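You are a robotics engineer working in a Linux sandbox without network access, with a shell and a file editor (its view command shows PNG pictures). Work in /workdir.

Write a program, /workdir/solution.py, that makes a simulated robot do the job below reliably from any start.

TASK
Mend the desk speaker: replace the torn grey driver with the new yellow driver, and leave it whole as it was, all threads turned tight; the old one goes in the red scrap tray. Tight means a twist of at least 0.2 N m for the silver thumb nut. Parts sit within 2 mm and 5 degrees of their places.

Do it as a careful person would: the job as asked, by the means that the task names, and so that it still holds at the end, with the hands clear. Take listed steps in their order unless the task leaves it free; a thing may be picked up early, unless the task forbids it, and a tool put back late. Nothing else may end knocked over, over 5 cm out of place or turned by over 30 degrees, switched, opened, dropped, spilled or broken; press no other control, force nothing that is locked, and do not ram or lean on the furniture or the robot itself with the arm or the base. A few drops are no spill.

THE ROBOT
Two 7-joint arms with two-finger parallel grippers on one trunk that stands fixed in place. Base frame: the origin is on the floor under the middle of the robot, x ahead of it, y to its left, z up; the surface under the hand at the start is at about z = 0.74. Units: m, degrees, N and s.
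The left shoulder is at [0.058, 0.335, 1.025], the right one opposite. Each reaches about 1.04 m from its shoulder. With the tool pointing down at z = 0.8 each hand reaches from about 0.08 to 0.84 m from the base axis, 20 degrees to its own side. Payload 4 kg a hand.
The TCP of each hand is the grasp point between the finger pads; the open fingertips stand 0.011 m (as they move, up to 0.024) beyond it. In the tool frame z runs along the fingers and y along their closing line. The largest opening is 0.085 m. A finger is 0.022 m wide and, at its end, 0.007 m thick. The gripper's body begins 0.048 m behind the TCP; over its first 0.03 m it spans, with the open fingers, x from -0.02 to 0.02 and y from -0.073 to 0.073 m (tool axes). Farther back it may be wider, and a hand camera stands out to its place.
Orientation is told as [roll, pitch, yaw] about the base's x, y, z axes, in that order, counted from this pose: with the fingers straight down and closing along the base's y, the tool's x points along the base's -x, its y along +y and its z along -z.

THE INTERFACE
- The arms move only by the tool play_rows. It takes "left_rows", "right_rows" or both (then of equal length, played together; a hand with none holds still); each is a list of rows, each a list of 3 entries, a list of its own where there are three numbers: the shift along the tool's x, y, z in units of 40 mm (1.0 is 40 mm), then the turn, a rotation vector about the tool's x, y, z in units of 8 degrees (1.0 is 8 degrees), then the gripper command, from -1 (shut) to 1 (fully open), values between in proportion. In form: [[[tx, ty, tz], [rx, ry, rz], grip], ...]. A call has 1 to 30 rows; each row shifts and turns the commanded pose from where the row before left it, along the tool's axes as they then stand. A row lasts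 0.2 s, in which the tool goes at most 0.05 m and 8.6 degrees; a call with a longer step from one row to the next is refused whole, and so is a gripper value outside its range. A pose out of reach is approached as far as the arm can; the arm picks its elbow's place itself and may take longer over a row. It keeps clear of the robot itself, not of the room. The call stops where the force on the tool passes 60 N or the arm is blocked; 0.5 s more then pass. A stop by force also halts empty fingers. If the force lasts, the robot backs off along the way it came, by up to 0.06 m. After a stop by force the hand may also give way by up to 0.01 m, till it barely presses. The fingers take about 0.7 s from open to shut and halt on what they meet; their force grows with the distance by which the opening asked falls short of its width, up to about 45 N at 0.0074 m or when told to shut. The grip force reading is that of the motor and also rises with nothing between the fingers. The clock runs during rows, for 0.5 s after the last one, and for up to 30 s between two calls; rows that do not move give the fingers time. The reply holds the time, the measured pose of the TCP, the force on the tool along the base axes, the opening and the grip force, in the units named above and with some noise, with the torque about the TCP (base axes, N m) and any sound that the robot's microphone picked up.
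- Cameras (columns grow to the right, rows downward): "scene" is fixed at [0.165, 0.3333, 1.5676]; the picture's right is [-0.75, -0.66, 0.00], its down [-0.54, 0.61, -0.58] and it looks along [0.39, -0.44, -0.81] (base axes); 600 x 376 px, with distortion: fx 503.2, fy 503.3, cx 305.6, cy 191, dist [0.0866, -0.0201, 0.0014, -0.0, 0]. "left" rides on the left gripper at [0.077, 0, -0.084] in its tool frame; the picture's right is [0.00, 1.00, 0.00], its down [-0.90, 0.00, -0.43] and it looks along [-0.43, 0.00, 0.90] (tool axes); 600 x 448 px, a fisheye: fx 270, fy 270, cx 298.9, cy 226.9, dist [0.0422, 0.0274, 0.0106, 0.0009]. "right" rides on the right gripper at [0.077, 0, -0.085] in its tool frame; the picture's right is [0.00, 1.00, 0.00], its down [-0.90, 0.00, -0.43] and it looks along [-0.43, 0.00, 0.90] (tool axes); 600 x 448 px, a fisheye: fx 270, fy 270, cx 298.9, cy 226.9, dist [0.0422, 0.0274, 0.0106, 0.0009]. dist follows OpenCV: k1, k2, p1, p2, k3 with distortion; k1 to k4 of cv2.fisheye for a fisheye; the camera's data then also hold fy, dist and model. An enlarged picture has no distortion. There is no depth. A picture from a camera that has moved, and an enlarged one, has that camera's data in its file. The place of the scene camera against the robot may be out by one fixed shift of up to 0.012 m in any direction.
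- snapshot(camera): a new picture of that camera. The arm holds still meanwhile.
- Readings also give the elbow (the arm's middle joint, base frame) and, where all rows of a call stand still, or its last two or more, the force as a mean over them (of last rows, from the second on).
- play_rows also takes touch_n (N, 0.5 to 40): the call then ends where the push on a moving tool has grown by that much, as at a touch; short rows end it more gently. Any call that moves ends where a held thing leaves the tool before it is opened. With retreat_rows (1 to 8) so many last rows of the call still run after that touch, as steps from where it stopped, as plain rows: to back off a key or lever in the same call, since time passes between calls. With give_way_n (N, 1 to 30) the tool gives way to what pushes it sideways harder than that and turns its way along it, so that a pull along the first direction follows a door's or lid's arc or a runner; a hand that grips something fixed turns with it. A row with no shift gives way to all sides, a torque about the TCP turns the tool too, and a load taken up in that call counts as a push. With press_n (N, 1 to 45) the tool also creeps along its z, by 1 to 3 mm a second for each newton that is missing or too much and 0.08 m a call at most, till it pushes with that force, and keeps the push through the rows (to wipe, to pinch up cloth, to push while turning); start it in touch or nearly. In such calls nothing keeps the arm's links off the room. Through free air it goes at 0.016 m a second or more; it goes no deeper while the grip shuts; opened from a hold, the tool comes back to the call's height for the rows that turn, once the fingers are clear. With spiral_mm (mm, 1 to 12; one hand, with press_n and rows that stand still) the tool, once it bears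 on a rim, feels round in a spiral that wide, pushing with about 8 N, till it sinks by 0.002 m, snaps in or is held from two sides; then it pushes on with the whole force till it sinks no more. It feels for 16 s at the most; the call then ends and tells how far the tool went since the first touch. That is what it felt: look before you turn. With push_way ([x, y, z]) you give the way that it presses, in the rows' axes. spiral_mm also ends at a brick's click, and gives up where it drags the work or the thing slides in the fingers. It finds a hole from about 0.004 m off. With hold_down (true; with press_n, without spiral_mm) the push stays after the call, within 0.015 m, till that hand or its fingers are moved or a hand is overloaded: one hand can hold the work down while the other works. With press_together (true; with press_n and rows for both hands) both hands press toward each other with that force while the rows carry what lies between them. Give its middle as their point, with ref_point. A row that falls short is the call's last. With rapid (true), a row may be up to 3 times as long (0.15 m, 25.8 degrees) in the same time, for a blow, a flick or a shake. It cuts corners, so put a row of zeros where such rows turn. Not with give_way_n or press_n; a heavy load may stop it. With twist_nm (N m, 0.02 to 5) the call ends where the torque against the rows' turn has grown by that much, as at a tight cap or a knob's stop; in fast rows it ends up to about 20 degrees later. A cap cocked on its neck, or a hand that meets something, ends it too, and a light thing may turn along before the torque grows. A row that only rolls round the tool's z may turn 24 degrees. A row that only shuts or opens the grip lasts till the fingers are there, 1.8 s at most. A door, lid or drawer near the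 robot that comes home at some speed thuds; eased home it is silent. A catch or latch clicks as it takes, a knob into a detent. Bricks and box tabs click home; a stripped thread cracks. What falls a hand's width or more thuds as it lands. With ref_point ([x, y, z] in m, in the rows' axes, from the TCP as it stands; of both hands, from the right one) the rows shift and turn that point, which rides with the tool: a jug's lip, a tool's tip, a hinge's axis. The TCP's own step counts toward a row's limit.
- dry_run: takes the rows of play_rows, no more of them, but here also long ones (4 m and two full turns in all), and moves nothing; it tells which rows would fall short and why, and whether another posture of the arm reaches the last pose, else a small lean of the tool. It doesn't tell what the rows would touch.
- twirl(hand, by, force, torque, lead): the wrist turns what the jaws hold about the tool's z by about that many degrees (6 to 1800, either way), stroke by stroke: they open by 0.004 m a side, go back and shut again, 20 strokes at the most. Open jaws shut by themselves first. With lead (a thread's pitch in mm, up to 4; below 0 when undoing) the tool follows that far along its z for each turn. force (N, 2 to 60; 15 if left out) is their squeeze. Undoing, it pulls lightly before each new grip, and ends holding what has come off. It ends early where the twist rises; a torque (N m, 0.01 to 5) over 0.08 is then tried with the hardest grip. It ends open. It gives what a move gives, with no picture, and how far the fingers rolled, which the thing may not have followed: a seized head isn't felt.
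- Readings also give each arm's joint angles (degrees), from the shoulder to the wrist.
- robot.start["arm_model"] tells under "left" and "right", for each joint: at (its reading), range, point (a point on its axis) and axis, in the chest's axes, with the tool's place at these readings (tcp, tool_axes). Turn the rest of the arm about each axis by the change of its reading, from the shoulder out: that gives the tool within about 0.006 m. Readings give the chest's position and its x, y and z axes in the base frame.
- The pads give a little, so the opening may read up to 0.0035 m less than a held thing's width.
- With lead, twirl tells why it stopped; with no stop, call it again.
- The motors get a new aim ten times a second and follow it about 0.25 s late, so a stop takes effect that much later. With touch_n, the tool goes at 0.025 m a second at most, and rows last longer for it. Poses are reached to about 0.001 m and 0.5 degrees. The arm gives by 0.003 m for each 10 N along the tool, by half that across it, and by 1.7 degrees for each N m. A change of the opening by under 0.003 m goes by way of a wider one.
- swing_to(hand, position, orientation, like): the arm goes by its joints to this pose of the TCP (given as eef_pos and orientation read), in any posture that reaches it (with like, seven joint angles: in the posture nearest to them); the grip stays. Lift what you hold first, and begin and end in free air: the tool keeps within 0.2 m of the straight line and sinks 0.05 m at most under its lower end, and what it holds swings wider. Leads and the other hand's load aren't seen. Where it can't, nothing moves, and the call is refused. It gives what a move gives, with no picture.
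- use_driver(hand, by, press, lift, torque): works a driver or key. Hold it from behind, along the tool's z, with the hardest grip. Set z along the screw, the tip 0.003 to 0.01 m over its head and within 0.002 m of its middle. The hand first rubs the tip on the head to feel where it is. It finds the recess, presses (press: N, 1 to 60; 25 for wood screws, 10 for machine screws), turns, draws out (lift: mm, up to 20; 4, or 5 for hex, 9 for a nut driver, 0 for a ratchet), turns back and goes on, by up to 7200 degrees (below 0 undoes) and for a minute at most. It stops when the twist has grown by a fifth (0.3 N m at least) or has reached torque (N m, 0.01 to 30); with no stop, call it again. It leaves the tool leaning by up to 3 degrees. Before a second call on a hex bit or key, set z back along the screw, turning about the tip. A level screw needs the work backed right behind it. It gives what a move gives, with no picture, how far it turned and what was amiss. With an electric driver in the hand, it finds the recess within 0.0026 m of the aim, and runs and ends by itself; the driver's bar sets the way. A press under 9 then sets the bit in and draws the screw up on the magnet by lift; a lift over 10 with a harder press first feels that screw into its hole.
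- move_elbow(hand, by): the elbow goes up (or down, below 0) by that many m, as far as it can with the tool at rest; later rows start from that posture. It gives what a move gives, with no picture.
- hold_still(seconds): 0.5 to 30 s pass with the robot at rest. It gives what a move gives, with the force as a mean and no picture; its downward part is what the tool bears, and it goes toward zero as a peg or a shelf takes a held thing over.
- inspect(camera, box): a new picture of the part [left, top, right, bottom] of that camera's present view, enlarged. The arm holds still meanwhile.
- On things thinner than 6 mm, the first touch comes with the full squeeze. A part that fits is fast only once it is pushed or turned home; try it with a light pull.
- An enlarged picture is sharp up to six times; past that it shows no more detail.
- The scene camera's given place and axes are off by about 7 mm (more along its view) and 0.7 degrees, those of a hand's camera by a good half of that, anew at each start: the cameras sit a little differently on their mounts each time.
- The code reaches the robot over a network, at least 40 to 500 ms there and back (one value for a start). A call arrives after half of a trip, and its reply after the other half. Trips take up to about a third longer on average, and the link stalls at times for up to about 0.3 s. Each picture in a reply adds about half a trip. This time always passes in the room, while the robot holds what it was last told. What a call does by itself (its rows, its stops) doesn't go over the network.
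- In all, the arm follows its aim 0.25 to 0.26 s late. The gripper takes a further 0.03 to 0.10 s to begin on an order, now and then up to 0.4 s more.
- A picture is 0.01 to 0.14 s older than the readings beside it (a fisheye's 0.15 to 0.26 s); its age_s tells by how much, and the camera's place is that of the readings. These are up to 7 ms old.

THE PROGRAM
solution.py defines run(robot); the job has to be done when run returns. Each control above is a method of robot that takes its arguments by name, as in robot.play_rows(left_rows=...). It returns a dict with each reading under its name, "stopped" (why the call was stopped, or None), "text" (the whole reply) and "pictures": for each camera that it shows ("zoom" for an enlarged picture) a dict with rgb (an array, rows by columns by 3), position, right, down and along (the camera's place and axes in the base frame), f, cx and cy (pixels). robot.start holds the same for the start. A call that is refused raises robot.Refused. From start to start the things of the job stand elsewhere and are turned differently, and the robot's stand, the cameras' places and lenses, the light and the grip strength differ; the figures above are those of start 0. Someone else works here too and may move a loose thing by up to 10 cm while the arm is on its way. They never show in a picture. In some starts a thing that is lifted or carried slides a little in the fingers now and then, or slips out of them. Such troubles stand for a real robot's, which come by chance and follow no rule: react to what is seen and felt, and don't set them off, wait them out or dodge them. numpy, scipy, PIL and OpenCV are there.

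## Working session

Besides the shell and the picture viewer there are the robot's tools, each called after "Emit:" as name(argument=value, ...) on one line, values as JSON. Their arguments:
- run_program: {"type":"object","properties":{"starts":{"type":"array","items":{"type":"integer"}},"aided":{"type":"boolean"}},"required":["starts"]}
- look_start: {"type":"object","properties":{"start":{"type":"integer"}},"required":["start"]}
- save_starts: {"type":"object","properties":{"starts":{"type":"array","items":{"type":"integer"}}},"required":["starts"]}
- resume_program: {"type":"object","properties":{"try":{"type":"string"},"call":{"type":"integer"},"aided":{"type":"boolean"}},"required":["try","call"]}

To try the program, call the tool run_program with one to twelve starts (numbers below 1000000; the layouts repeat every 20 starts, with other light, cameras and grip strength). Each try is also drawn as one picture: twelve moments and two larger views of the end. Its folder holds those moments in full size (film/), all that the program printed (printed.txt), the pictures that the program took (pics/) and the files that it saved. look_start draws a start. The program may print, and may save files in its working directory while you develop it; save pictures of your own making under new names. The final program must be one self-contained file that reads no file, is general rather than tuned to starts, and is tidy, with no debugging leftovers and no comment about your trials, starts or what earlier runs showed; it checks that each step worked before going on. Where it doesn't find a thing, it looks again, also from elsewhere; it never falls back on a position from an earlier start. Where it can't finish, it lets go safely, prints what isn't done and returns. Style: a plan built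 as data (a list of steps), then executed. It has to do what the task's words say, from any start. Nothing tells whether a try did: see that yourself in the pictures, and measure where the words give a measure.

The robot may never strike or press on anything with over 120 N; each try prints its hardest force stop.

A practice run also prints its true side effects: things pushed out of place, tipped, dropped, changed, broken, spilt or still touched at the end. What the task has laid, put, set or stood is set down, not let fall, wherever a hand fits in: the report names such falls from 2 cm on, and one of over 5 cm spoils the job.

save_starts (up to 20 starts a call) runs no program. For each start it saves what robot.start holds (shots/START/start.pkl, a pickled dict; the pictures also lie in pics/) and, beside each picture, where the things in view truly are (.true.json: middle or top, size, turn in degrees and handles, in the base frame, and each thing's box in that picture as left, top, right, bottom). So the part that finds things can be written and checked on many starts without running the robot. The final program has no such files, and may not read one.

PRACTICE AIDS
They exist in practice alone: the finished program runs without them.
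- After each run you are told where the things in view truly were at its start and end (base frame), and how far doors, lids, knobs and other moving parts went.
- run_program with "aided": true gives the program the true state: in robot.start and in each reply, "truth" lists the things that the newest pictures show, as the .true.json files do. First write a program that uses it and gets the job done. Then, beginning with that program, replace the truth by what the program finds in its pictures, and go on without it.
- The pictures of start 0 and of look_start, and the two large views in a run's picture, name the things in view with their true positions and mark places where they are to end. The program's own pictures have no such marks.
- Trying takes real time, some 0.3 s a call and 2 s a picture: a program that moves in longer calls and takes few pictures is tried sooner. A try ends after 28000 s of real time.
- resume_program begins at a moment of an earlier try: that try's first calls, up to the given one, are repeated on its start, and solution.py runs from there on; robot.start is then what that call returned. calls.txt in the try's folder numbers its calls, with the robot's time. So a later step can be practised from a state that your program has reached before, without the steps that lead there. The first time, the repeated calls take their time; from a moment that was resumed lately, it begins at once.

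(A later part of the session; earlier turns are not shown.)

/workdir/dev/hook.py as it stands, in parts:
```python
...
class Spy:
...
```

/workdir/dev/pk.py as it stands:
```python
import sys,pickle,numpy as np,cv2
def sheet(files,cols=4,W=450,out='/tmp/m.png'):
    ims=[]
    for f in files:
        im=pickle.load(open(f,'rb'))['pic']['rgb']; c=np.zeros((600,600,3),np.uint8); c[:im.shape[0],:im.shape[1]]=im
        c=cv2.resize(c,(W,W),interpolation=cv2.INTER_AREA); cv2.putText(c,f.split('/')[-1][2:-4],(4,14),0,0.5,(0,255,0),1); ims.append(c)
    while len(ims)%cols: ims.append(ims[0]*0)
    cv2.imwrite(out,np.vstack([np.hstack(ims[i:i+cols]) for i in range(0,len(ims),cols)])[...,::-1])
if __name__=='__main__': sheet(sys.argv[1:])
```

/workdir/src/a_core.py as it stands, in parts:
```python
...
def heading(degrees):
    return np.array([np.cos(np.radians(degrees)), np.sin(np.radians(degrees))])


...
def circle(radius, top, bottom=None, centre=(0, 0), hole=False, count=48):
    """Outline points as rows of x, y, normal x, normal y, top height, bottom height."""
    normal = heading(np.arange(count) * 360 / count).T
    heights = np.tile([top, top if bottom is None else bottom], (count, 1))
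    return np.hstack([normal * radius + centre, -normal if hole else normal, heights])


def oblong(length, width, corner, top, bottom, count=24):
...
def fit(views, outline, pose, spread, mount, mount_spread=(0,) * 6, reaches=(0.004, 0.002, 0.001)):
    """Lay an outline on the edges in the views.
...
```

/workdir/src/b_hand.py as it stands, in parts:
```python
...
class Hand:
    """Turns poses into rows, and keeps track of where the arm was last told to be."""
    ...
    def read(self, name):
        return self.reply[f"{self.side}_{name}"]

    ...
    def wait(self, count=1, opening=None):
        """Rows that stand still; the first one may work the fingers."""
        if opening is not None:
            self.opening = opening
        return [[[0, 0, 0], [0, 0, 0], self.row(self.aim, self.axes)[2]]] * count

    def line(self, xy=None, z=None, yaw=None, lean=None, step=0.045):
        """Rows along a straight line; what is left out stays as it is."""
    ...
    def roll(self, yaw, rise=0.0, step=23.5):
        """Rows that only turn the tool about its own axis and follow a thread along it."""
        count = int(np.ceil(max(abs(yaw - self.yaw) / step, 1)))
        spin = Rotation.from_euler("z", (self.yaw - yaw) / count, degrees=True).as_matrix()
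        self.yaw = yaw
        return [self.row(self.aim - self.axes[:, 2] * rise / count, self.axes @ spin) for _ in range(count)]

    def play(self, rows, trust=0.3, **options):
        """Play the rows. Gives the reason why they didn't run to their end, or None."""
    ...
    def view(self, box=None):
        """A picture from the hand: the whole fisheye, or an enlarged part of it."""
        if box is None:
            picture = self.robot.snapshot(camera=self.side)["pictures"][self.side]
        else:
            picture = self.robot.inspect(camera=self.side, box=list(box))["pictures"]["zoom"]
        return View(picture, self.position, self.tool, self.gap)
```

```bash
cd /workdir; cut -c1-220 runs/010_start0/printed.txt | grep -v "^left_\|^right_\|^chest" | head -n 135; ls runs/010_start0 | tr '\n' ' '
```

```text
  1 away        309.3 [ 0.4198 -0.2504  1.0008] y-190 e [-0.2 -0.4  0.8] [ 0.1 -0.   0. ] F [-0.4, -0.6, -0.1] T -0.05 g 0.0852 0.1 j7 -29.4 el -0.3542  
  2 run         312.4 [0.6085 0.1964 0.8079] y45 e [0.1 0.5 0.8] [-0.1 -0.1 -0.1] F [-0.6, -0.4, -0.1] T -0.02 g 0.0729 0.1 j7 104.8 el 0.4352  
  3 run         314.4 [0.6026 0.1894 0.7779] y45 e [ 0.  -0.7 -0.4] [-0.1 -0.1 -0.2] F [0.0, 0.0, 0.3] T 0.01 g 0.0729 0.0 j7 103.8 el 0.4309  
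  4 run         316.2 [0.603  0.1895 0.7785] y45 e [ 0.4 -0.4  0.4] [0.2 0.2 0.3] F [0.3, -1.0, 3.2] T 0.01 g 0.06 44.6 j7 103.3 el 0.4289  
  5 run         320.3 [ 0.373  -0.0521  0.7696] y88 e [ 1.  -2.1 -0.4] [-0.1  0.  -0.2] F [-0.2, 0.7, -1.9] T -0.02 g 0.06 44.2 j7 12.7 el 0.1715  
  6 run         322.1 [ 0.372  -0.051   0.7595] y88 e [-0.3 -0.4  7.5] [-0.2  0.1 -0.1] F [0.2, 0.0, 0.8] T 0.0 g 0.06 43.8 j7 12.2 el 0.1646 STOP in row 5 (left hand): the force on the tool changed by as much as was ask
  7 run         326.9 [0.3276 0.42   1.0799] y0 e [-2.4  0.  -0.1] [ 0.  -0.1  0.3] F [0.2, 0.8, 0.0] T 0.0 g 0.0717 0.0 j7 151.0 el 0.5785  
  8 above       331.5 [ 0.5157 -0.0347  0.8656] y-92 e [-2.  -1.4 -0.1] [ 0.1 -0.  -0.1] F [-0.3, -0.2, 0.2] T 0.02 g 0.069 0.0 j7 29.6 el -0.283  
   part [  0.5182  -0.0341   0.782    0.       0.     -92.    ] 1.0 [0.517, -0.033, 0.8] -92.0 0
 10 down        333.9 [ 0.5193 -0.0333  0.8318] y-92 e [ 1.1  0.8 -0.7] [ 0.1 -0.  -0.1] F [0.0, 0.8, -0.5] T 0.02 g 0.069 0.1 j7 28.7 el -0.2746  
 11 grip        335.7 [ 0.5173 -0.0327  0.8325] y-92 e [-1.2  1.2  0.2] [-0.   0.3  0.1] F [-3.5, 0.5, 1.6] T 0.0 g 0.0561 44.2 j7 28.9 el -0.2745  
 13 over        339.7 [0.4703 0.2211 0.7983] y-135 e [ 0.3  1.1 -0.2] [-0.2 -0.1  0.1] F [-0.2, -0.3, -2.5] T 0.0 g 0.0561 44.4 j7 -18.8 el -0.0539  
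 14 set         341.4 [0.4698 0.2213 0.7907] y-135 e [-0.3  1.   5.2] [-0.1 -0.1  0.1] F [-0.3, -1.1, -1.0] T -0.04 g 0.0561 44.0 j7 -18.9 el -0.0536 STOP in row 5 (right hand): the force on the tool changed by as much a
 15 free        343.1 [0.4708 0.2217 0.8984] y-135 e [ 1.   0.4 -1.6] [ 0.1  0.3 -0. ] F [-0.4, 0.7, -0.8] T 0.01 g 0.0688 0.1 j7 -15.4 el -0.0581  
 16 above       347.4 [ 0.5417 -0.2718  0.826 ] y-190 e [-0.3 -1.8  2.3] [ 0.1  0.1 -0. ] F [0.2, 0.1, 1.0] T 0.02 g 0.0688 0.1 j7 -31.4 el -0.3659  
   part [   0.547    -0.2712    0.74      0.        0.     -190.    ] 0.4666666666666667 [0.542, -0.27, 0.758] -107.0 0
 18 down        349.8 [ 0.5465 -0.2726  0.789 ] y-190 e [-0.5 -1.4 -1.5] [0.1 0.2 0.1] F [0.1, 0.4, 0.8] T 0.01 g 0.0688 0.2 j7 -32.1 el -0.3622  
 19 grip        351.6 [ 0.5467 -0.2725  0.7902] y-190 e [-0.1 -0.9  0.1] [-0.   0.1 -0. ] F [-1.0, -0.6, 2.8] T 0.0 g 0.0554 44.3 j7 -32.1 el -0.3621  
 21 hover       357.0 [ 0.5176 -0.0351  0.9092] y-92 e [-0.1 -1.8 -1.3] [-0.1  0.1 -0.2] F [0.4, -0.6, -1.4] T 0.06 g 0.0554 44.3 j7 31.4 el -0.2845  
   cab [  0.5168  -0.0573   0.74     0.       0.     -92.3227] 0.59 [0.516, -0.056, 0.796]
   held [0.517, -0.04, 0.877] -9.0 0
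 23 fine        358.3 [ 0.5198 -0.0347  0.8685] y-92 e [ 2.  -1.4 -0. ] [-0.1  0.1 -0.2] F [-0.1, 0.4, -1.3] T -0.01 g 0.0554 44.0 j7 30.0 el -0.2789  
 24 insert      361.5 [ 0.5164 -0.0283  0.8324] y-92 e [-1.4  5.   3.9] [ 0.2 -0.   0.3] F [-0.3, 1.1, -0.1] T 0.03 g 0.0554 43.9 j7 28.6 el -0.2729 STOP in row 11 (right hand): the force on the tool changed by as much a
   bottom at 0.7818666666666667
 25 free        363.4 [ 0.5161 -0.0295  0.8996] y-92 e [-0.3 -1.2 -0.4] [ 0.2 -0.  -0. ] F [1.0, 0.1, 0.0] T 0.0 g 0.0682 0.1 j7 31.6 el -0.2817  
   cab [  0.5168  -0.0576   0.74     0.       0.     -92.3045] 0.97 [0.516, -0.056, 0.796]
   put [0.516, -0.033, 0.8] -9.0 0
 27 above       366.5 [ 0.372  -0.0506  0.7905] y-92 e [ 0.  -0.6 -0.4] [-0.1 -0.1  0.3] F [-0.4, 0.1, -0.6] T 0.01 g 0.0738 0.0 j7 9.8 el -0.256  
   part [  0.3733  -0.0507   0.74     0.       0.     -92.2688] 0.5208333333333334 [0.372, -0.05, 0.742] -92.0 0
 29 down        368.9 [ 0.3736 -0.0508  0.7579] y-92 e [ 0.3 -0.1 -0.7] [-0.1 -0.1 -0. ] F [-0.1, -1.0, 1.1] T 0.0 g 0.0738 0.0 j7 6.9 el -0.2401  
 30 grip        370.7 [ 0.3735 -0.0508  0.7591] y-92 e [ 0.1 -0.   0.7] [-0.1  0.   0.1] F [-0.7, 0.5, 2.5] T -0.02 g 0.06 44.1 j7 7.1 el -0.2391  
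 32 hover       374.0 [ 0.5163 -0.0346  0.88  ] y-92 e [-1.5 -1.   1.4] [-0.1 -0.1 -0.2] F [-0.1, -0.1, -1.2] T -0.02 g 0.06 44.2 j7 30.7 el -0.2798  
   cab [  0.5169  -0.0576   0.74     0.       0.     -92.3138] 0.32 [0.516, -0.056, 0.796]
   held [0.516, -0.034, 0.863] -92.0 0
 34 fine        375.4 [ 0.517  -0.0337  0.8743] y-92 e [-0.9 -0.1  0.7] [-0.1  0.   0.1] F [-0.1, -0.7, -1.4] T -0.02 g 0.06 44.4 j7 30.6 el -0.2772  
 35 insert      378.7 [ 0.5175 -0.033   0.8369] y-92 e [-0.4  0.6  4.3] [-0.1  0.   0.2] F [-2.8, -0.4, 0.8] T 0.07 g 0.06 44.4 j7 28.6 el -0.2735 STOP in row 12 (right hand): the force on the tool changed by as much as 
   bottom at 0.8183333333333334
 36 free        380.6 [ 0.5197 -0.0345  0.8994] y-92 e [ 2.2 -1.5 -0.6] [0.3 0.2 0. ] F [0.3, -0.3, -0.6] T 0.02 g 0.0729 0.1 j7 32.0 el -0.2836  
   cab [  0.5169  -0.0571   0.74     0.       0.     -92.2996] 0.96 [0.516, -0.056, 0.796]
   put [0.518, -0.032, 0.82] -92.0 0
 38 above       384.0 [0.3889 0.1121 0.7969] y-92 e [1.9 1.1 0.3] [-0.1  0.  -0.3] F [-0.4, -0.4, 0.2] T -0.02 g 0.0711 0.1 j7 8.0 el -0.1511  
   part [  0.3881   0.1085   0.74     0.       0.     -92.9783] 0.7395833333333334 [0.387, 0.111, 0.745] -93.0 0
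 40 down        386.4 [0.3887 0.1092 0.7617] y-93 e [0.6 0.7 0.1] [-0.  -0.1 -0.3] F [0.9, 0.6, 1.0] T 0.04 g 0.0711 0.0 j7 5.0 el -0.1422  
 41 grip        388.2 [0.3885 0.1091 0.7617] y-93 e [0.2 0.4 0.1] [ 0.   0.  -0.1] F [-0.6, -0.4, -0.4] T 0.01 g 0.0568 44.5 j7 5.0 el -0.1422  
 43 hover       391.6 [ 0.5167 -0.0327  0.8832] y-92 e [-1.2  0.4  1.6] [ 0.1 -0.1 -0.1] F [-0.4, -0.8, 0.3] T 0.02 g 0.0568 45.3 j7 30.6 el -0.2791  
   cab [  0.5169  -0.0569   0.74     0.       0.     -92.3665] 0.32 [0.516, -0.056, 0.796]
   held [0.517, -0.031, 0.866] -92.0 0
 45 fine        392.9 [ 0.5184 -0.0322  0.8769] y-92 e [0.5 0.7 0.3] [ 0.1 -0.   0.3] F [0.1, 0.4, -0.6] T -0.02 g 0.0568 44.2 j7 30.5 el -0.2782  
 46 insert      394.7 [ 0.5179 -0.0335  0.8717] y-92 e [ 0.  -0.6 32.1] [ 0.3  0.1 -0. ] F [-2.0, 1.0, 0.2] T 0.01 g 0.0568 44.4 j7 30.3 el -0.2822 STOP in row 5 (right hand): the force on the tool changed by as much as 
   bottom at 0.8501333333333334
 47 free        396.4 [ 0.519  -0.0339  0.8983] y-92 e [ 1.1 -0.4 -1.7] [-0.2 -0.1 -0.1] F [-0.3, -0.8, 0.5] T -0.01 g 0.0701 0.0 j7 31.3 el -0.2801  
   cab [  0.5171  -0.0575   0.74     0.       0.     -92.3195] 0.97 [0.516, -0.056, 0.796]
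   put [0.516, -0.032, 0.826] -92.0 0
 49 above       401.5 [ 0.4396 -0.2409  0.8023] y-190 e [ 0.6 -0.9  1.5] [-0.2 -0.1 -0.1] F [-0.1, 0.5, 0.2] T 0.01 g 0.0328 0.1 j7 -39.9 el -0.3292  
   part [   0.4394   -0.2401    0.74      0.        0.     -190.    ] 0.9375 [0.439, -0.24, 0.744] -84.0 0
 51 down        403.9 [ 0.4389 -0.2398  0.7655] y-190 e [-0.5  0.3  0.2] [-0.2 -0.1 -0.1] F [-0.1, -0.1, 0.0] T 0.0 g 0.0328 0.0 j7 -41.8 el -0.3167  
 52 grip        405.1 [ 0.439  -0.2398  0.7654] y-190 e [-0.3  0.2  0. ] [-0.2 -0.  -0.1] F [0.2, -1.3, -0.7] T 0.02 g 0.0189 44.8 j7 -41.8 el -0.3167  
 54 hover       408.3 [ 0.5176 -0.0817  0.8852] y-190 e [ 1.4 -1.2 -0.1] [-0.2 -0.1 -0.1] F [0.1, 0.8, -0.5] T -0.01 g 0.0189 44.0 j7 -49.8 el -0.2582  
   cab [  0.5173  -0.0572   0.74     0.       0.     -92.448 ] 0.87 [0.516, -0.056, 0.796]
   held [0.517, -0.082, 0.865] -81.0 0
 56 fine        409.6 [ 0.5169 -0.0809  0.8801] y-190 e [ 0.6 -0.7 -0.2] [-0.2 -0.1 -0.1] F [-1.0, 0.5, 1.2] T -0.04 g 0.0189 44.9 j7 -50.1 el -0.2556  
 57 insert      411.3 [ 0.5161 -0.08    0.8743] y-190 e [-0.2  0.2 22. ] [ 0.2  0.3 -0.1] F [0.5, -0.4, 0.1] T -0.03 g 0.0189 44.3 j7 -49.8 el -0.2551 STOP in row 5 (right hand): the force on the tool changed by as much 
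   bottom at 0.8489666666666666
 58 free        413.0 [ 0.5139 -0.0805  0.8993] y-190 e [-2.2 -0.5 -0.7] [ 0.  -0.3  0. ] F [-0.4, -0.3, 0.0] T 0.02 g 0.0332 0.0 j7 -49.6 el -0.2599  
   cab [  0.5173  -0.0571   0.74     0.       0.     -92.4255] 0.99 [0.516, -0.056, 0.796]
   put [0.516, -0.08, 0.835] -75.0 0
 60 above       416.3 [ 0.4407 -0.2891  0.7996] y-190 e [ 1.7  0.9 -1.2] [-0.  -0.1  0. ] F [0.4, -0.6, -0.6] T -0.04 g 0.0332 0.0 j7 -32.0 el -0.3555  
   part [   0.4398   -0.2906    0.74      0.        0.     -190.    ] 0.9583333333333334 [0.439, -0.29, 0.744] -86.0 0
 62 down        418.9 [ 0.4399 -0.2904  0.765 ] y-190 e [ 0.1  0.2 -0.3] [0.  0.  0.1] F [-0.5, 1.1, 0.4] T 0.02 g 0.0332 0.1 j7 -33.4 el -0.3513  
 63 grip        420.2 [ 0.4398 -0.2905  0.7652] y-190 e [-0.  0. -0.] [-0.  -0.1  0.1] F [0.6, -0.2, -0.4] T 0.04 g 0.0192 44.6 j7 -33.4 el -0.3513  
 65 hover       424.1 [0.5176 0.0146 0.8858] y-190 e [-2.7  0.7  0.5] [-0.  -0.1  0.1] F [-0.4, 0.8, 0.3] T -0.02 g 0.0192 44.7 j7 -56.2 el -0.1965  
   cab [  0.517   -0.0572   0.74     0.       0.     -92.3247] 0.89 [0.516, -0.056, 0.796]
   held [0.517, 0.015, 0.866] -83.0 1
 67 fine        425.5 [0.52   0.0139 0.8808] y-190 e [-1.6  0.1  0.5] [-0.  -0.1  0.1] F [-0.1, -0.1, 0.3] T -0.04 g 0.0192 44.9 j7 -56.0 el -0.1918  
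 68 insert      427.2 [0.522  0.0139 0.876 ] y-190 e [ 0.4  0.1 23.7] [0.  0.  0.1] F [-1.1, -0.4, 0.7] T 0.02 g 0.0192 44.5 j7 -55.9 el -0.196 STOP in row 5 (right hand): the force on the tool changed by as much as was 
   bottom at 0.8506666666666667
 69 free        428.9 [0.5224 0.0117 0.8997] y-190 e [ 0.4 -2.2 -0.3] [-0.  -0.1  0. ] F [-0.4, 0.4, 0.9] T 0.02 g 0.0316 0.0 j7 -55.2 el -0.1963  
   cab [  0.5174  -0.057    0.74     0.       0.     -92.2866] 1.0 [0.516, -0.056, 0.796]
   put [0.522, 0.014, 0.851] -89.0 52
 71 above       432.6 [ 0.3885 -0.2192  0.8067] y-200 e [-0.5  0.8  1.1] [-0.1  0.1  0.1] F [-0.1, 0.7, -0.9] T 0.03 g 0.0388 0.0 j7 -51.8 el -0.3036  
   part [   0.3899   -0.2205    0.74      0.        0.     -200.    ] 0.7708333333333334 [0.389, -0.22, 0.747] 130.0 0
 73 down        435.3 [ 0.3896 -0.2209  0.766 ] y-200 e [-0.3 -0.4  0.4] [-0.1  0.1  0.1] F [-0.3, 0.2, -1.1] T -0.01 g 0.0388 0.0 j7 -53.3 el -0.2898  
 74 grip        436.6 [ 0.3899 -0.2205  0.766 ] y-200 e [0.1 0.1 0.3] [-0.   0.1  0.1] F [-0.4, -0.1, 0.4] T -0.03 g 0.0258 45.1 j7 -53.3 el -0.2898  
 76 hover       442.6 [ 0.5176 -0.0791  0.886 ] y-71 e [1.1 0.9 0.4] [ 0.1  0.  -0.4] F [-0.5, 0.8, 0.5] T -0.01 g 0.0258 44.8 j7 53.8 el -0.3198  
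   cab [  0.5172  -0.0575   0.74     0.       0.     -92.2676] 0.64 [0.516, -0.056, 0.796]
   held [0.518, -0.08, 0.867] -101.0 1
 78 fine        443.9 [ 0.5174 -0.0798  0.8801] y-71 e [ 1.1  0.7 -0.5] [0.1 0.  0.1] F [0.1, -0.5, -0.3] T -0.01 g 0.0258 45.3 j7 53.9 el -0.3208  
 79 insert      445.6 [ 0.5164 -0.0804  0.8776] y-71 e [ 0.1  0.1 10. ] [ 0.1 -0.2  0.1] F [-0.3, -0.7, 0.6] T -0.02 g 0.0258 44.9 j7 53.0 el -0.3205 STOP in row 5 (right hand): the force on the tool changed by as much a
   bottom at 0.851975
 80 start       452.8 [ 0.5159 -0.0795  0.872 ] y-321 e [-0.5  0.9 -5.6] [-0.1 -0.1 -0.5] F [-2.9, 0.6, 3.5] T 0.03 g 0.0258 44.9 j7 -157.1 el -0.1585  
{'name': 'silver thumb nut', 'centre': [0.516, -0.08, 0.854], 'size': [0.026, 0.026, 0.014], 'yaw': 13.0, 'tilt': 7, 'foot_top_z': [0.845, 0.863]}
 82 pull        454.6 [ 0.5161 -0.0797  0.8725] y-321 e [ 0.2 -0.2 -5.5] [0.2 0.3 0.3] F [-0.6, 1.2, 0.5] T -0.03 g 0.0258 44.9 j7 -156.4 el -0.1576 STOP in row 4 (right hand): the force on the tool changed by as much as
 83 back        460.5 [ 0.5159 -0.0813  0.8717] y-71 e [-0.5 -0.9 -0.3] [-0.3 -0.2 -0.1] F [-1.3, -0.8, 0.6] T 0.05 g 0.0258 8.2 j7 44.4 el -0.3455  
 84 stroke      464.7 [ 0.5158 -0.0799  0.8707] y-321 e [-0.5  0.6 -0.6] [ 0.1 -0.  -0.2] F [-1.4, 3.1, -0.1] T -0.02 g 0.0258 7.9 j7 -129.1 el -0.0241  
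 85 back        470.1 [ 0.5156 -0.0815  0.8705] y-71 e [-0.8 -1.1 -0.8] [-0.2  0.2 -0.1] F [-1.3, -0.9, -0.8] T 0.02 g 0.0256 7.7 j7 41.1 el -0.3676  
 86 stroke      474.2 [ 0.5163 -0.0806  0.8693] y-321 e [ 0.  -0.  -1.2] [ 0.2 -0.1 -0.2] F [-2.5, -0.6, 0.3] T -0.01 g 0.0252 6.6 j7 -129.5 el -0.0256  
 87 back        479.5 [ 0.5166 -0.0817  0.8699] y-71 e [ 0.2 -1.3 -0.7] [-0.3  0.1  0. ] F [-2.9, -0.5, -0.3] T -0.01 g 0.0255 7.1 j7 41.8 el -0.3592  
 88 stroke      483.6 [ 0.5155 -0.0809  0.8686] y-321 e [-0.9 -0.3 -1.2] [ 0.  -0.2 -0.4] F [0.3, -1.9, -0.6] T 0.0 g 0.025 5.1 j7 -128.4 el -0.015  
 89 back        489.0 [ 0.5157 -0.0809  0.8694] y-71 e [-0.7 -0.5 -0.5] [-0.3  0.1  0.2] F [-3.4, -0.9, 0.7] T -0.04 g 0.026 6.9 j7 41.8 el -0.3601  
 90 stroke      493.0 [ 0.5155 -0.081   0.8675] y-321 e [-0.8 -0.5 -1.6] [-0.2  0.2 -0.3] F [-2.7, -2.3, 0.3] T 0.04 g 0.0254 8.2 j7 -128.5 el -0.0165  
 91 back        499.2 [ 0.5159 -0.0808  0.8694] y-71 e [-0.5 -0.4  0.2] [-0.2  0.3  0.3] F [-2.5, -2.4, 1.9] T -0.01 g 0.0259 8.1 j7 41.8 el -0.3598  
 92 stroke      503.2 [ 0.5158 -0.0808  0.8674] y-321 e [-0.5 -0.3 -1.1] [-0.  -0.1 -0.3] F [-3.2, -4.0, -0.7] T 0.0 g 0.0254 5.5 j7 -128.5 el -0.0159  
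 93 back        509.0 [ 0.5163 -0.081   0.8689] y-71 e [-0.1 -0.6  0.4] [-0.2  0.2  0.3] F [-1.4, -1.3, 2.0] T 0.01 g 0.0259 7.2 j7 41.8 el -0.3617  
 94 stroke      513.0 [ 0.5163 -0.0807  0.8663] y-321 e [-0.1 -0.2 -1.6] [-0.2  0.1 -0.5] F [-2.7, -4.6, 0.6] T 0.02 g 0.0253 7.9 j7 -128.7 el -0.0151  
 95 back        518.8 [ 0.5165 -0.0801  0.8671] y-71 e [ 0.1  0.3 -0.7] [-0.  -0.2  0.1] F [-0.9, -0.9, 0.8] T 0.02 g 0.0259 7.4 j7 41.2 el -0.3607  
 96 stroke      522.8 [ 0.5163 -0.0806  0.866 ] y-321 e [-0.1 -0.2 -1. ] [ 0.2 -0.2 -0.3] F [-3.6, -3.0, -0.3] T 0.0 g 0.0252 5.5 j7 -128.2 el -0.0169  
 97 back        529.1 [ 0.5167 -0.0803  0.8663] y-71 e [ 0.3  0.1 -0.8] [-0.2  0.2  0.3] F [-1.2, -1.4, 0.5] T 0.01 g 0.0258 6.6 j7 41.5 el -0.361  
 98 stroke      533.0 [ 0.5159 -0.0806  0.8645] y-321 e [-0.5 -0.2 -1.8] [ 0.1  0.2 -0.1] F [-3.1, -2.7, 0.7] T 0.04 g 0.0251 7.9 j7 -128.1 el -0.0197  
 99 back        539.4 [ 0.5168 -0.0809  0.8658] y-71 e [ 0.4 -0.5 -0.6] [-0.2  0.   0.4] F [-1.8, -0.3, 0.4] T 0.04 g 0.026 7.7 j7 44.0 el -0.3547  
100 stroke      543.4 [ 0.5163 -0.0804  0.8649] y-321 e [-0.2  0.1 -0.7] [ 0.2  0.1 -0.4] F [-2.2, -2.9, -0.6] T 0.02 g 0.0252 5.5 j7 -129.1 el -0.0211  
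101 back        549.2 [ 0.5162 -0.0796  0.8645] y-71 e [-0.2  0.8 -1.2] [-0.   0.1  0.2] F [-2.3, -0.7, 1.0] T 0.0 g 0.0255 6.7 j7 42.0 el -0.3575  
102 stroke      553.2 [ 0.5162 -0.0804  0.8628] y-321 e [-0.2 -0.1 -2. ] [-0.2 -0.1 -0.3] F [-1.3, -4.0, -0.2] T 0.03 g 0.025 8.4 j7 -129.2 el -0.0209  
103 back        559.4 [ 0.5171 -0.0799  0.8641] y-71 e [ 0.7  0.5 -0.9] [-0.1 -0.   0.4] F [-1.0, -1.7, 0.7] T 0.05 g 0.0255 7.1 j7 42.0 el -0.3594  
104 stroke      564.4 [ 0.5167 -0.0798  0.8626] y-270 e [ 0.2  0.5 -1.6] [-0.  -0.1 51.1] F [-0.2, 0.6, 0.4] T -0.03 g 0.0252 5.5 j7 -97.4 el -0.1183 STOP in row 10 (right hand): the torque grew by the amount asked; the 
time: 564.4
right joints allow a turn about the tool's z of: [100.0, -340.0]
stops so far: 1, the hardest at 64 N
stopped in row 10 (right hand): the torque grew by the amount asked; the commanded pose is now the measured one
{'name': 'silver thumb nut', 'centre': [0.517, -0.08, 0.846], 'size': [0.026, 0.026, 0.014], 'yaw': -74.0, 'tilt': 0, 'foot_top_z': [0.839, 0.853]} {'name': 'wooden speaker cabinet', 'centre': [0.518, -0.057, 0.796], 'si
106 back        568.9 [ 0.517 -0.08   0.864] y-111 e [ 0.6  0.4 -0.3] [0.1 0.1 0. ] F [-0.1, 0.4, 0.1] T 0.04 g 0.0255 44.4 j7 -5.3 el -0.3822  
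107 tighten     570.4 [ 0.517  -0.0801  0.864 ] y-115 e [ 0.5  0.2 -0.3] [ 0.2 -0.  -0.3] F [2.0, 0.5, 0.4] T 0.07 g 0.0255 44.7 j7 -9.3 el -0.3817  
108 tighten     571.9 [ 0.517  -0.08    0.8639] y-119 e [ 0.5  0.3 -0.4] [-0.1  0.1 -0.1] F [2.1, 2.5, 0.0] T -0.01 g 0.0255 45.0 j7 -12.7 el -0.383  
109 tighten     573.3 [ 0.5169 -0.0801  0.8639] y-123 e [ 0.4  0.2 -0.4] [ 0.1  0.  -0.1] F [1.7, 2.7, -0.3] T 0.03 g 0.0255 44.8 j7 -16.4 el -0.3808  
110 tighten     574.8 [ 0.5169 -0.0801  0.8639] y-127 e [ 0.4  0.2 -0.4] [0.1 0.  0. ] F [-0.1, 0.8, 0.8] T 0.02 g 0.0255 44.9 j7 -20.3 el -0.3808  
111 tighten     576.3 [ 0.5169 -0.0801  0.8639] y-131 e [ 0.4  0.2 -0.4] [0.1 0.  0.1] F [-0.2, 0.7, 0.0] T 0.04 g 0.0255 44.6 j7 -23.9 el -0.3813  
112 tighten     577.8 [ 0.5169 -0.0801  0.8639] y-135 e [ 0.4  0.2 -0.4] [ 0.2 -0.1 -0.1] F [2.5, 2.9, -0.1] T 0.03 g 0.0255 44.5 j7 -27.8 el -0.3788  
113 tighten     579.2 [ 0.5169 -0.0801  0.8639] y-139 e [ 0.4  0.2 -0.4] [ 0.1 -0.  -0.1] F [3.1, 1.2, -1.0] T 0.02 g 0.0255 44.7 j7 -31.4 el -0.3768  
114 tighten     581.5 [ 0.5169 -0.0801  0.8639] y-143 e [ 0.4  0.2 -0.4] [ 0.1 -0.   0. ] F [0.0, 0.6, -0.2] T -0.03 g 0.0255 45.0 j7 -35.3 el -0.3768  
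{'name': 'silver thumb nut', 'centre': [0.517, -0.08, 0.846], 'size': [0.026, 0.026, 0.014], 'yaw': -105.0, 'tilt': 0, 'foot_top_z': [0.839, 0.853]} {'name': 'wooden speaker cabinet', 'centre': [0.518, -0.057, 0.796], 's
116 free        584.4 [ 0.516  -0.0816  0.9006] y-143 e [-0.5 -1.3  0.6] [ 0.1 -0.   0. ] F [0.4, 0.1, 0.7] T 0.0 g 0.0365 0.0 j7 -33.6 el -0.3798  
   cab [  0.5187  -0.0578   0.74     0.       0.     -91.8365] 1.0 [0.517, -0.057, 0.796]
calls.txt film film.png pics printed.txt solution.py z_009_table_old.pkl z_012_grip_old.pkl z_017_table_new.pkl z_020_grip_new.pkl z_022_hover_new.pkl z_026_put_new.pkl z_028_table_plate.pkl z_031_grip_plate.pkl z_033_hover_plate.pkl z_037_put_plate.pkl z_039_table_grille.pkl z_042_grip_grille.pkl z_044_hover_grille.pkl z_048_put_grille.pkl z_050_table_wash.pkl z_053_grip_wash.pkl z_055_hover_wash.pkl z_059_put_wash.pkl z_061_table_wash.pkl z_064_grip_wash.pkl z_066_hover_wash.pkl z_070_put_wash.pkl z_072_table_nut.pkl z_075_grip_nut.pkl z_077_hover_nut.pkl z_081_started.pkl z_105_seated.pkl z_115_tight.pkl z_117_end.pkl 
```

```bash
cd /workdir && python dev/pk.py runs/010_start0/z_{017,020,022,026,028,033,044,048,055,070,081,117}*.pkl; grep -h -i "twirl\|twist\|torque grew\|N m" runs/00[2356]*/printed.txt | cut -c1-300 | head -20
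```

```text
(no output)
```

View /tmp/m.png

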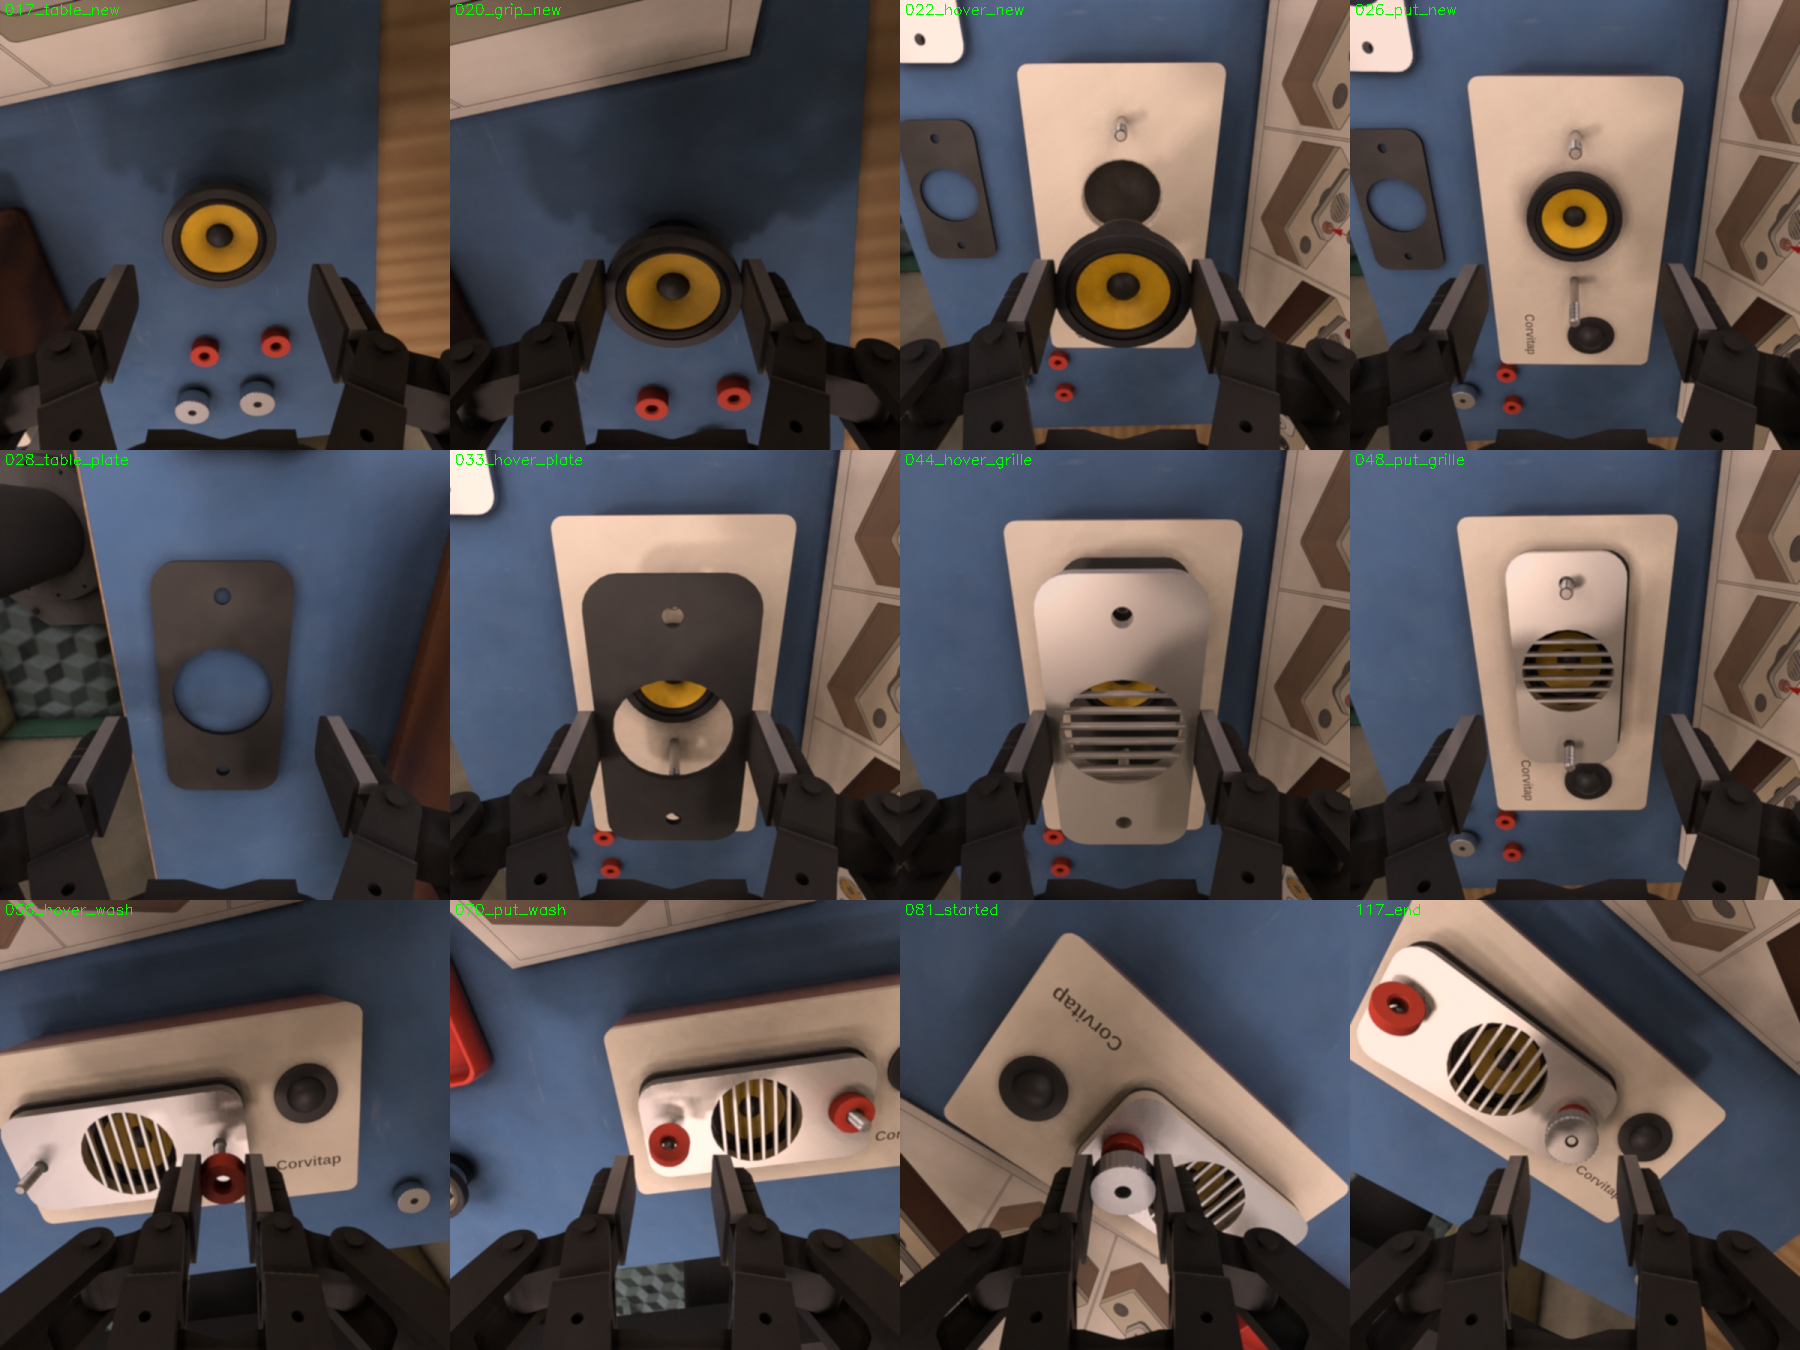

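```bash
cd /workdir && cp /tmp/run.py dev/exp010.py && cat > /tmp/run2.py <<'EOF'
CAB=np.vstack([oblong(.2,.11,.01,.072,np.nan),circle(.017,.0725,centre=(.071,.012))])
BOX=(150,80,450,380)
def run(robot):
    robot=Spy(robot); h=Hand(robot,'right'); l=Hand(robot,'left'); l.play(l.line([.33,.42],1.08))
    m=np.array([0.0012,0.0015,-0.0093,0.2412,-0.4395,0.2428]); S=dict(cab=np.array([.5138,-.0553,.74,0,0,-93.]))
    def at(d): return S['cab'][:2]+d*heading(S['cab'][5])
    def relook(tag):
        v=h.view(BOX,tag); S['cab'],_,s=fit([v],CAB,S['cab'],[.003,.003,0,0,0,1.5],m,reaches=(.003,.0015,.001)); print('   cab',S['cab'],round(s,2),[(t['name'][-5:],t['centre'][2],t['yaw'],t['tilt']) for t in v.truth if 'silver' in t['name'] or 'washer' in t['name']])
    def grab(d,y):
        h.play(h.wait(1,.038)+h.line(z=max(.89,h.aim[2]))+h.line(at(d),.89,y)+h.wait(3),tag='above'); relook('above')
        h.play(h.line(at(d),.866,step=.01)+h.wait(1)+h.wait(1,0),trust=0,tag='grip')
    def steps(n,by):
        for k in range(n):
            h.play(h.roll(h.yaw+by,step=2.5)+h.wait(2),trust=0,tag='step')
            if by<0 and abs(h.read('wrist_torque')[2])>.5: break
    grab(.023,-220); relook('g')
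    steps(4,1.5); print(h.reply['text'][-700:]); steps(3,5); relook('loose')
    h.play(h.roll(h.yaw+70),trust=0,tag='loosen'); relook('loose')
    h.play(h.roll(h.yaw-140,step=4),trust=0,twist_nm=.12,tag='twist'); relook('tw')
    steps(8,-3); relook('tight')
    h.play(h.wait(1,.038)+h.wait(1),tag='open'); relook('open')
    h.play(h.wait(1,0),tag='shut')
    h.play(h.roll(h.yaw+20,step=1),trust=0,twist_nm=.2,tag='undo'); relook('undo')
    h.play(h.roll(h.yaw+60),trust=0,tag='loosen'); relook('loose')
    h.play(h.wait(1,.0235)+h.roll(h.yaw-140),trust=0,tag='light'); relook('light')
    h.play(h.wait(1,0)+h.wait(2),tag='shut')
    h.play(h.roll(h.yaw-40,step=2),trust=0,twist_nm=.3,tag='twist'); relook('tw')
    h.play(h.wait(1,.038)+h.line(z=.9)+h.wait(3),tag='open'); relook('end')
EOF
cat src/a_core.py src/b_hand.py dev/hook.py /tmp/run2.py > solution.py; python -c "import solution"
```

```text
(no output)
```

Emit:
run_program(starts=[0], aided=true)

```text
start 0: the program ran to its end; ended at 61 s after 41 calls; force stops 0; side effects: none; picture: runs/011_start0/film.png
truly, at the start (base frame, m): wooden speaker cabinet middle [0.513, -0.054, 0.796], turned -93.0 degrees; new yellow driver middle [0.542, -0.27, 0.758], turned -107.0 degrees; black clamp plate middle [0.514, -0.03, 0.82], turned -93.0 degrees; silver grille middle [0.514, -0.03, 0.826], turned -93.0 degrees; red rubber washer middle [0.516, 0.017, 0.835], turned -93.0 degrees; red rubber washer middle [0.511, -0.077, 0.835], turned -93.0 degrees; silver thumb nut middle [0.516, 0.017, 0.847], turned -93.0 degrees; silver thumb nut middle [0.511, -0.077, 0.847], turned -93.0 degrees; torn grey driver middle [0.514, -0.03, 0.8], turned -93.0 degrees; scrap top [0.61, 0.205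, 0.744], turned -90.0 degrees; red scrap tray middle [0.61, 0.205, 0.755], turned -90.0 degrees; desk speaker leaflet middle [0.716, -0.103, 0.873], turned -89.0 degrees; red silicone pad middle [0.425, 0.405, 0.744], turned 0.0 degrees; press plate middle [0.595, 0.415, 0.757], turned -90.0 degrees; yellow buffer middle [0.442, 0.55, 0.746], turned -90.0 degrees; black thumb nut middle [0.382, 0.539, 0.747], turned -90.0 degrees
truly, at the end (base frame, m): wooden speaker cabinet middle [0.512, -0.055, 0.796], turned -93.0 degrees; new yellow driver middle [0.542, -0.27, 0.758], turned -107.0 degrees; black clamp plate middle [0.514, -0.032, 0.82], turned -94.0 degrees; silver grille middle [0.513, -0.032, 0.826], turned -94.0 degrees; red rubber washer middle [0.516, 0.015, 0.835], turned -93.0 degrees; red rubber washer middle [0.511, -0.078, 0.835], turned -99.0 degrees; silver thumb nut middle [0.516, 0.015, 0.847], turned -93.0 degrees; silver thumb nut middle [0.511, -0.078, 0.847], turned -88.0 degrees; torn grey driver middle [0.514, -0.031, 0.8], turned -93.0 degrees; scrap top [0.61, 0.205, 0.744], turned -90.0 degrees; desk speaker leaflet middle [0.716, -0.103, 0.873], turned -89.0 degrees; red scrap tray middle [0.61, 0.205, 0.755], turned -90.0 degrees; red silicone pad middle [0.425, 0.405, 0.744], turned 0.0 degrees; black thumb nut middle [0.382, 0.539, 0.747], turned -90.0 degrees; yellow buffer middle [0.442, 0.55, 0.746], turned -90.0 degrees; black thumb nut middle [0.382, 0.601, 0.747], turned -90.0 degrees
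    0.       0.     -93.3188] 1.0 [('rille', 0.826, -93.0, 0), ('asher', 0.835, -93.0, 0), ('asher', 0.835, -96.0, 0), ('b nut', 0.847, -93.0, 0), ('b nut', 0.847, -86.0, 0)]
 30 shut         46.6 [ 0.5124 -0.0783  0.8642] y-221 e [-0.1 -0.3 -0.4] [-0.2  0.2 -0.1] F [-1.5, -2.7, 1.7] T 0.01 g 0.0252 44.9 j7 -89.6 el -0.2825  
 31 undo         47.6 [ 0.5124 -0.0784  0.8642] y-221 e [-0.1 -0.3 -0.3] [ -0.1  -0.1 -19.2] F [-0.4, -1.1, 0.2] T 0.23 g 0.0247 45.5 j7 -88.9 el -0.2825 STOP in row 2 (right hand): the torque grew by the amount asked; the commanded pose is now the measured one 
   cab [  0.5142  -0.0555   0.74     0.       0.     -93.3536] 1.0 [('rille', 0.826, -93.0, 0), ('asher', 0.835, -93.0, 0), ('asher', 0.835, -96.0, 0), ('b nut', 0.847, -93.0, 0), ('b nut', 0.847, -86.0, 0)]
 33 loosen       49.3 [ 0.5122 -0.0778  0.8643] y-161 e [-0.2  0.6  0.1] [-0.2 -0.2 -0.1] F [-2.0, 2.3, 1.1] T -0.03 g 0.0252 44.4 j7 -52.3 el -0.3695  
   cab [  0.5137  -0.0556   0.74     0.       0.     -93.2952] 1.0 [('rille', 0.826, -93.0, 0), ('asher', 0.835, -93.0, 0), ('asher', 0.836, -94.0, 0), ('b nut', 0.847, -93.0, 0), ('b nut', 0.847, -26.0, 0)]
 35 light        52.1 [ 0.5117 -0.0774  0.8644] y-301 e [-0.7  1.   0.2] [ 0.2 -0.  -0.5] F [-2.1, -0.8, 0.3] T 0.02 g 0.0252 7.0 j7 -132.2 el -0.1346  
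   cab [  0.5134  -0.0562   0.74     0.       0.     -93.1198] 1.0 [('rille', 0.826, -93.0, 0), ('asher', 0.835, -93.0, 0), ('asher', 0.835, -96.0, 0), ('b nut', 0.847, -93.0, 0), ('b nut', 0.847, -73.0, 0)]
 37 shut         53.8 [ 0.5118 -0.0774  0.8645] y-301 e [-0.6  1.   0.3] [ 0.2  0.  -0.5] F [-2.6, 0.9, 0.7] T 0.05 g 0.0252 41.6 j7 -132.2 el -0.1335  
 38 twist        58.2 [ 0.5121 -0.0776  0.8644] y-316 e [-0.1  0.5  0.1] [ 0.3 -0.1 24.7] F [-1.5, 0.2, 0.1] T -0.05 g 0.0252 41.8 j7 -144.8 el -0.1258 STOP in row 9 (right hand): the torque grew by the amount asked; the commanded pose is now the measured one 
   cab [  0.5137  -0.056    0.74     0.       0.     -93.202 ] 0.98 [('rille', 0.826, -94.0, 0), ('asher', 0.835, -93.0, 0), ('asher', 0.835, -99.0, 0), ('b nut', 0.847, -93.0, 0), ('b nut', 0.847, -88.0, 0)]
 40 open         60.4 [ 0.5121 -0.0766  0.9011] y-316 e [0.  1.  1.1] [ 0.1  0.3 -0. ] F [0.2, 0.5, 0.0] T 0.01 g 0.0381 0.1 j7 -146.4 el -0.1315  
   cab [  0.5136  -0.0561   0.74     0.       0.     -93.1951] 1.0 [('rille', 0.826, -94.0, 0), ('asher', 0.835, -93.0, 0), ('asher', 0.835, -99.0, 0), ('b nut', 0.847, -93.0, 0), ('b nut', 0.847, -88.0, 0)]
```

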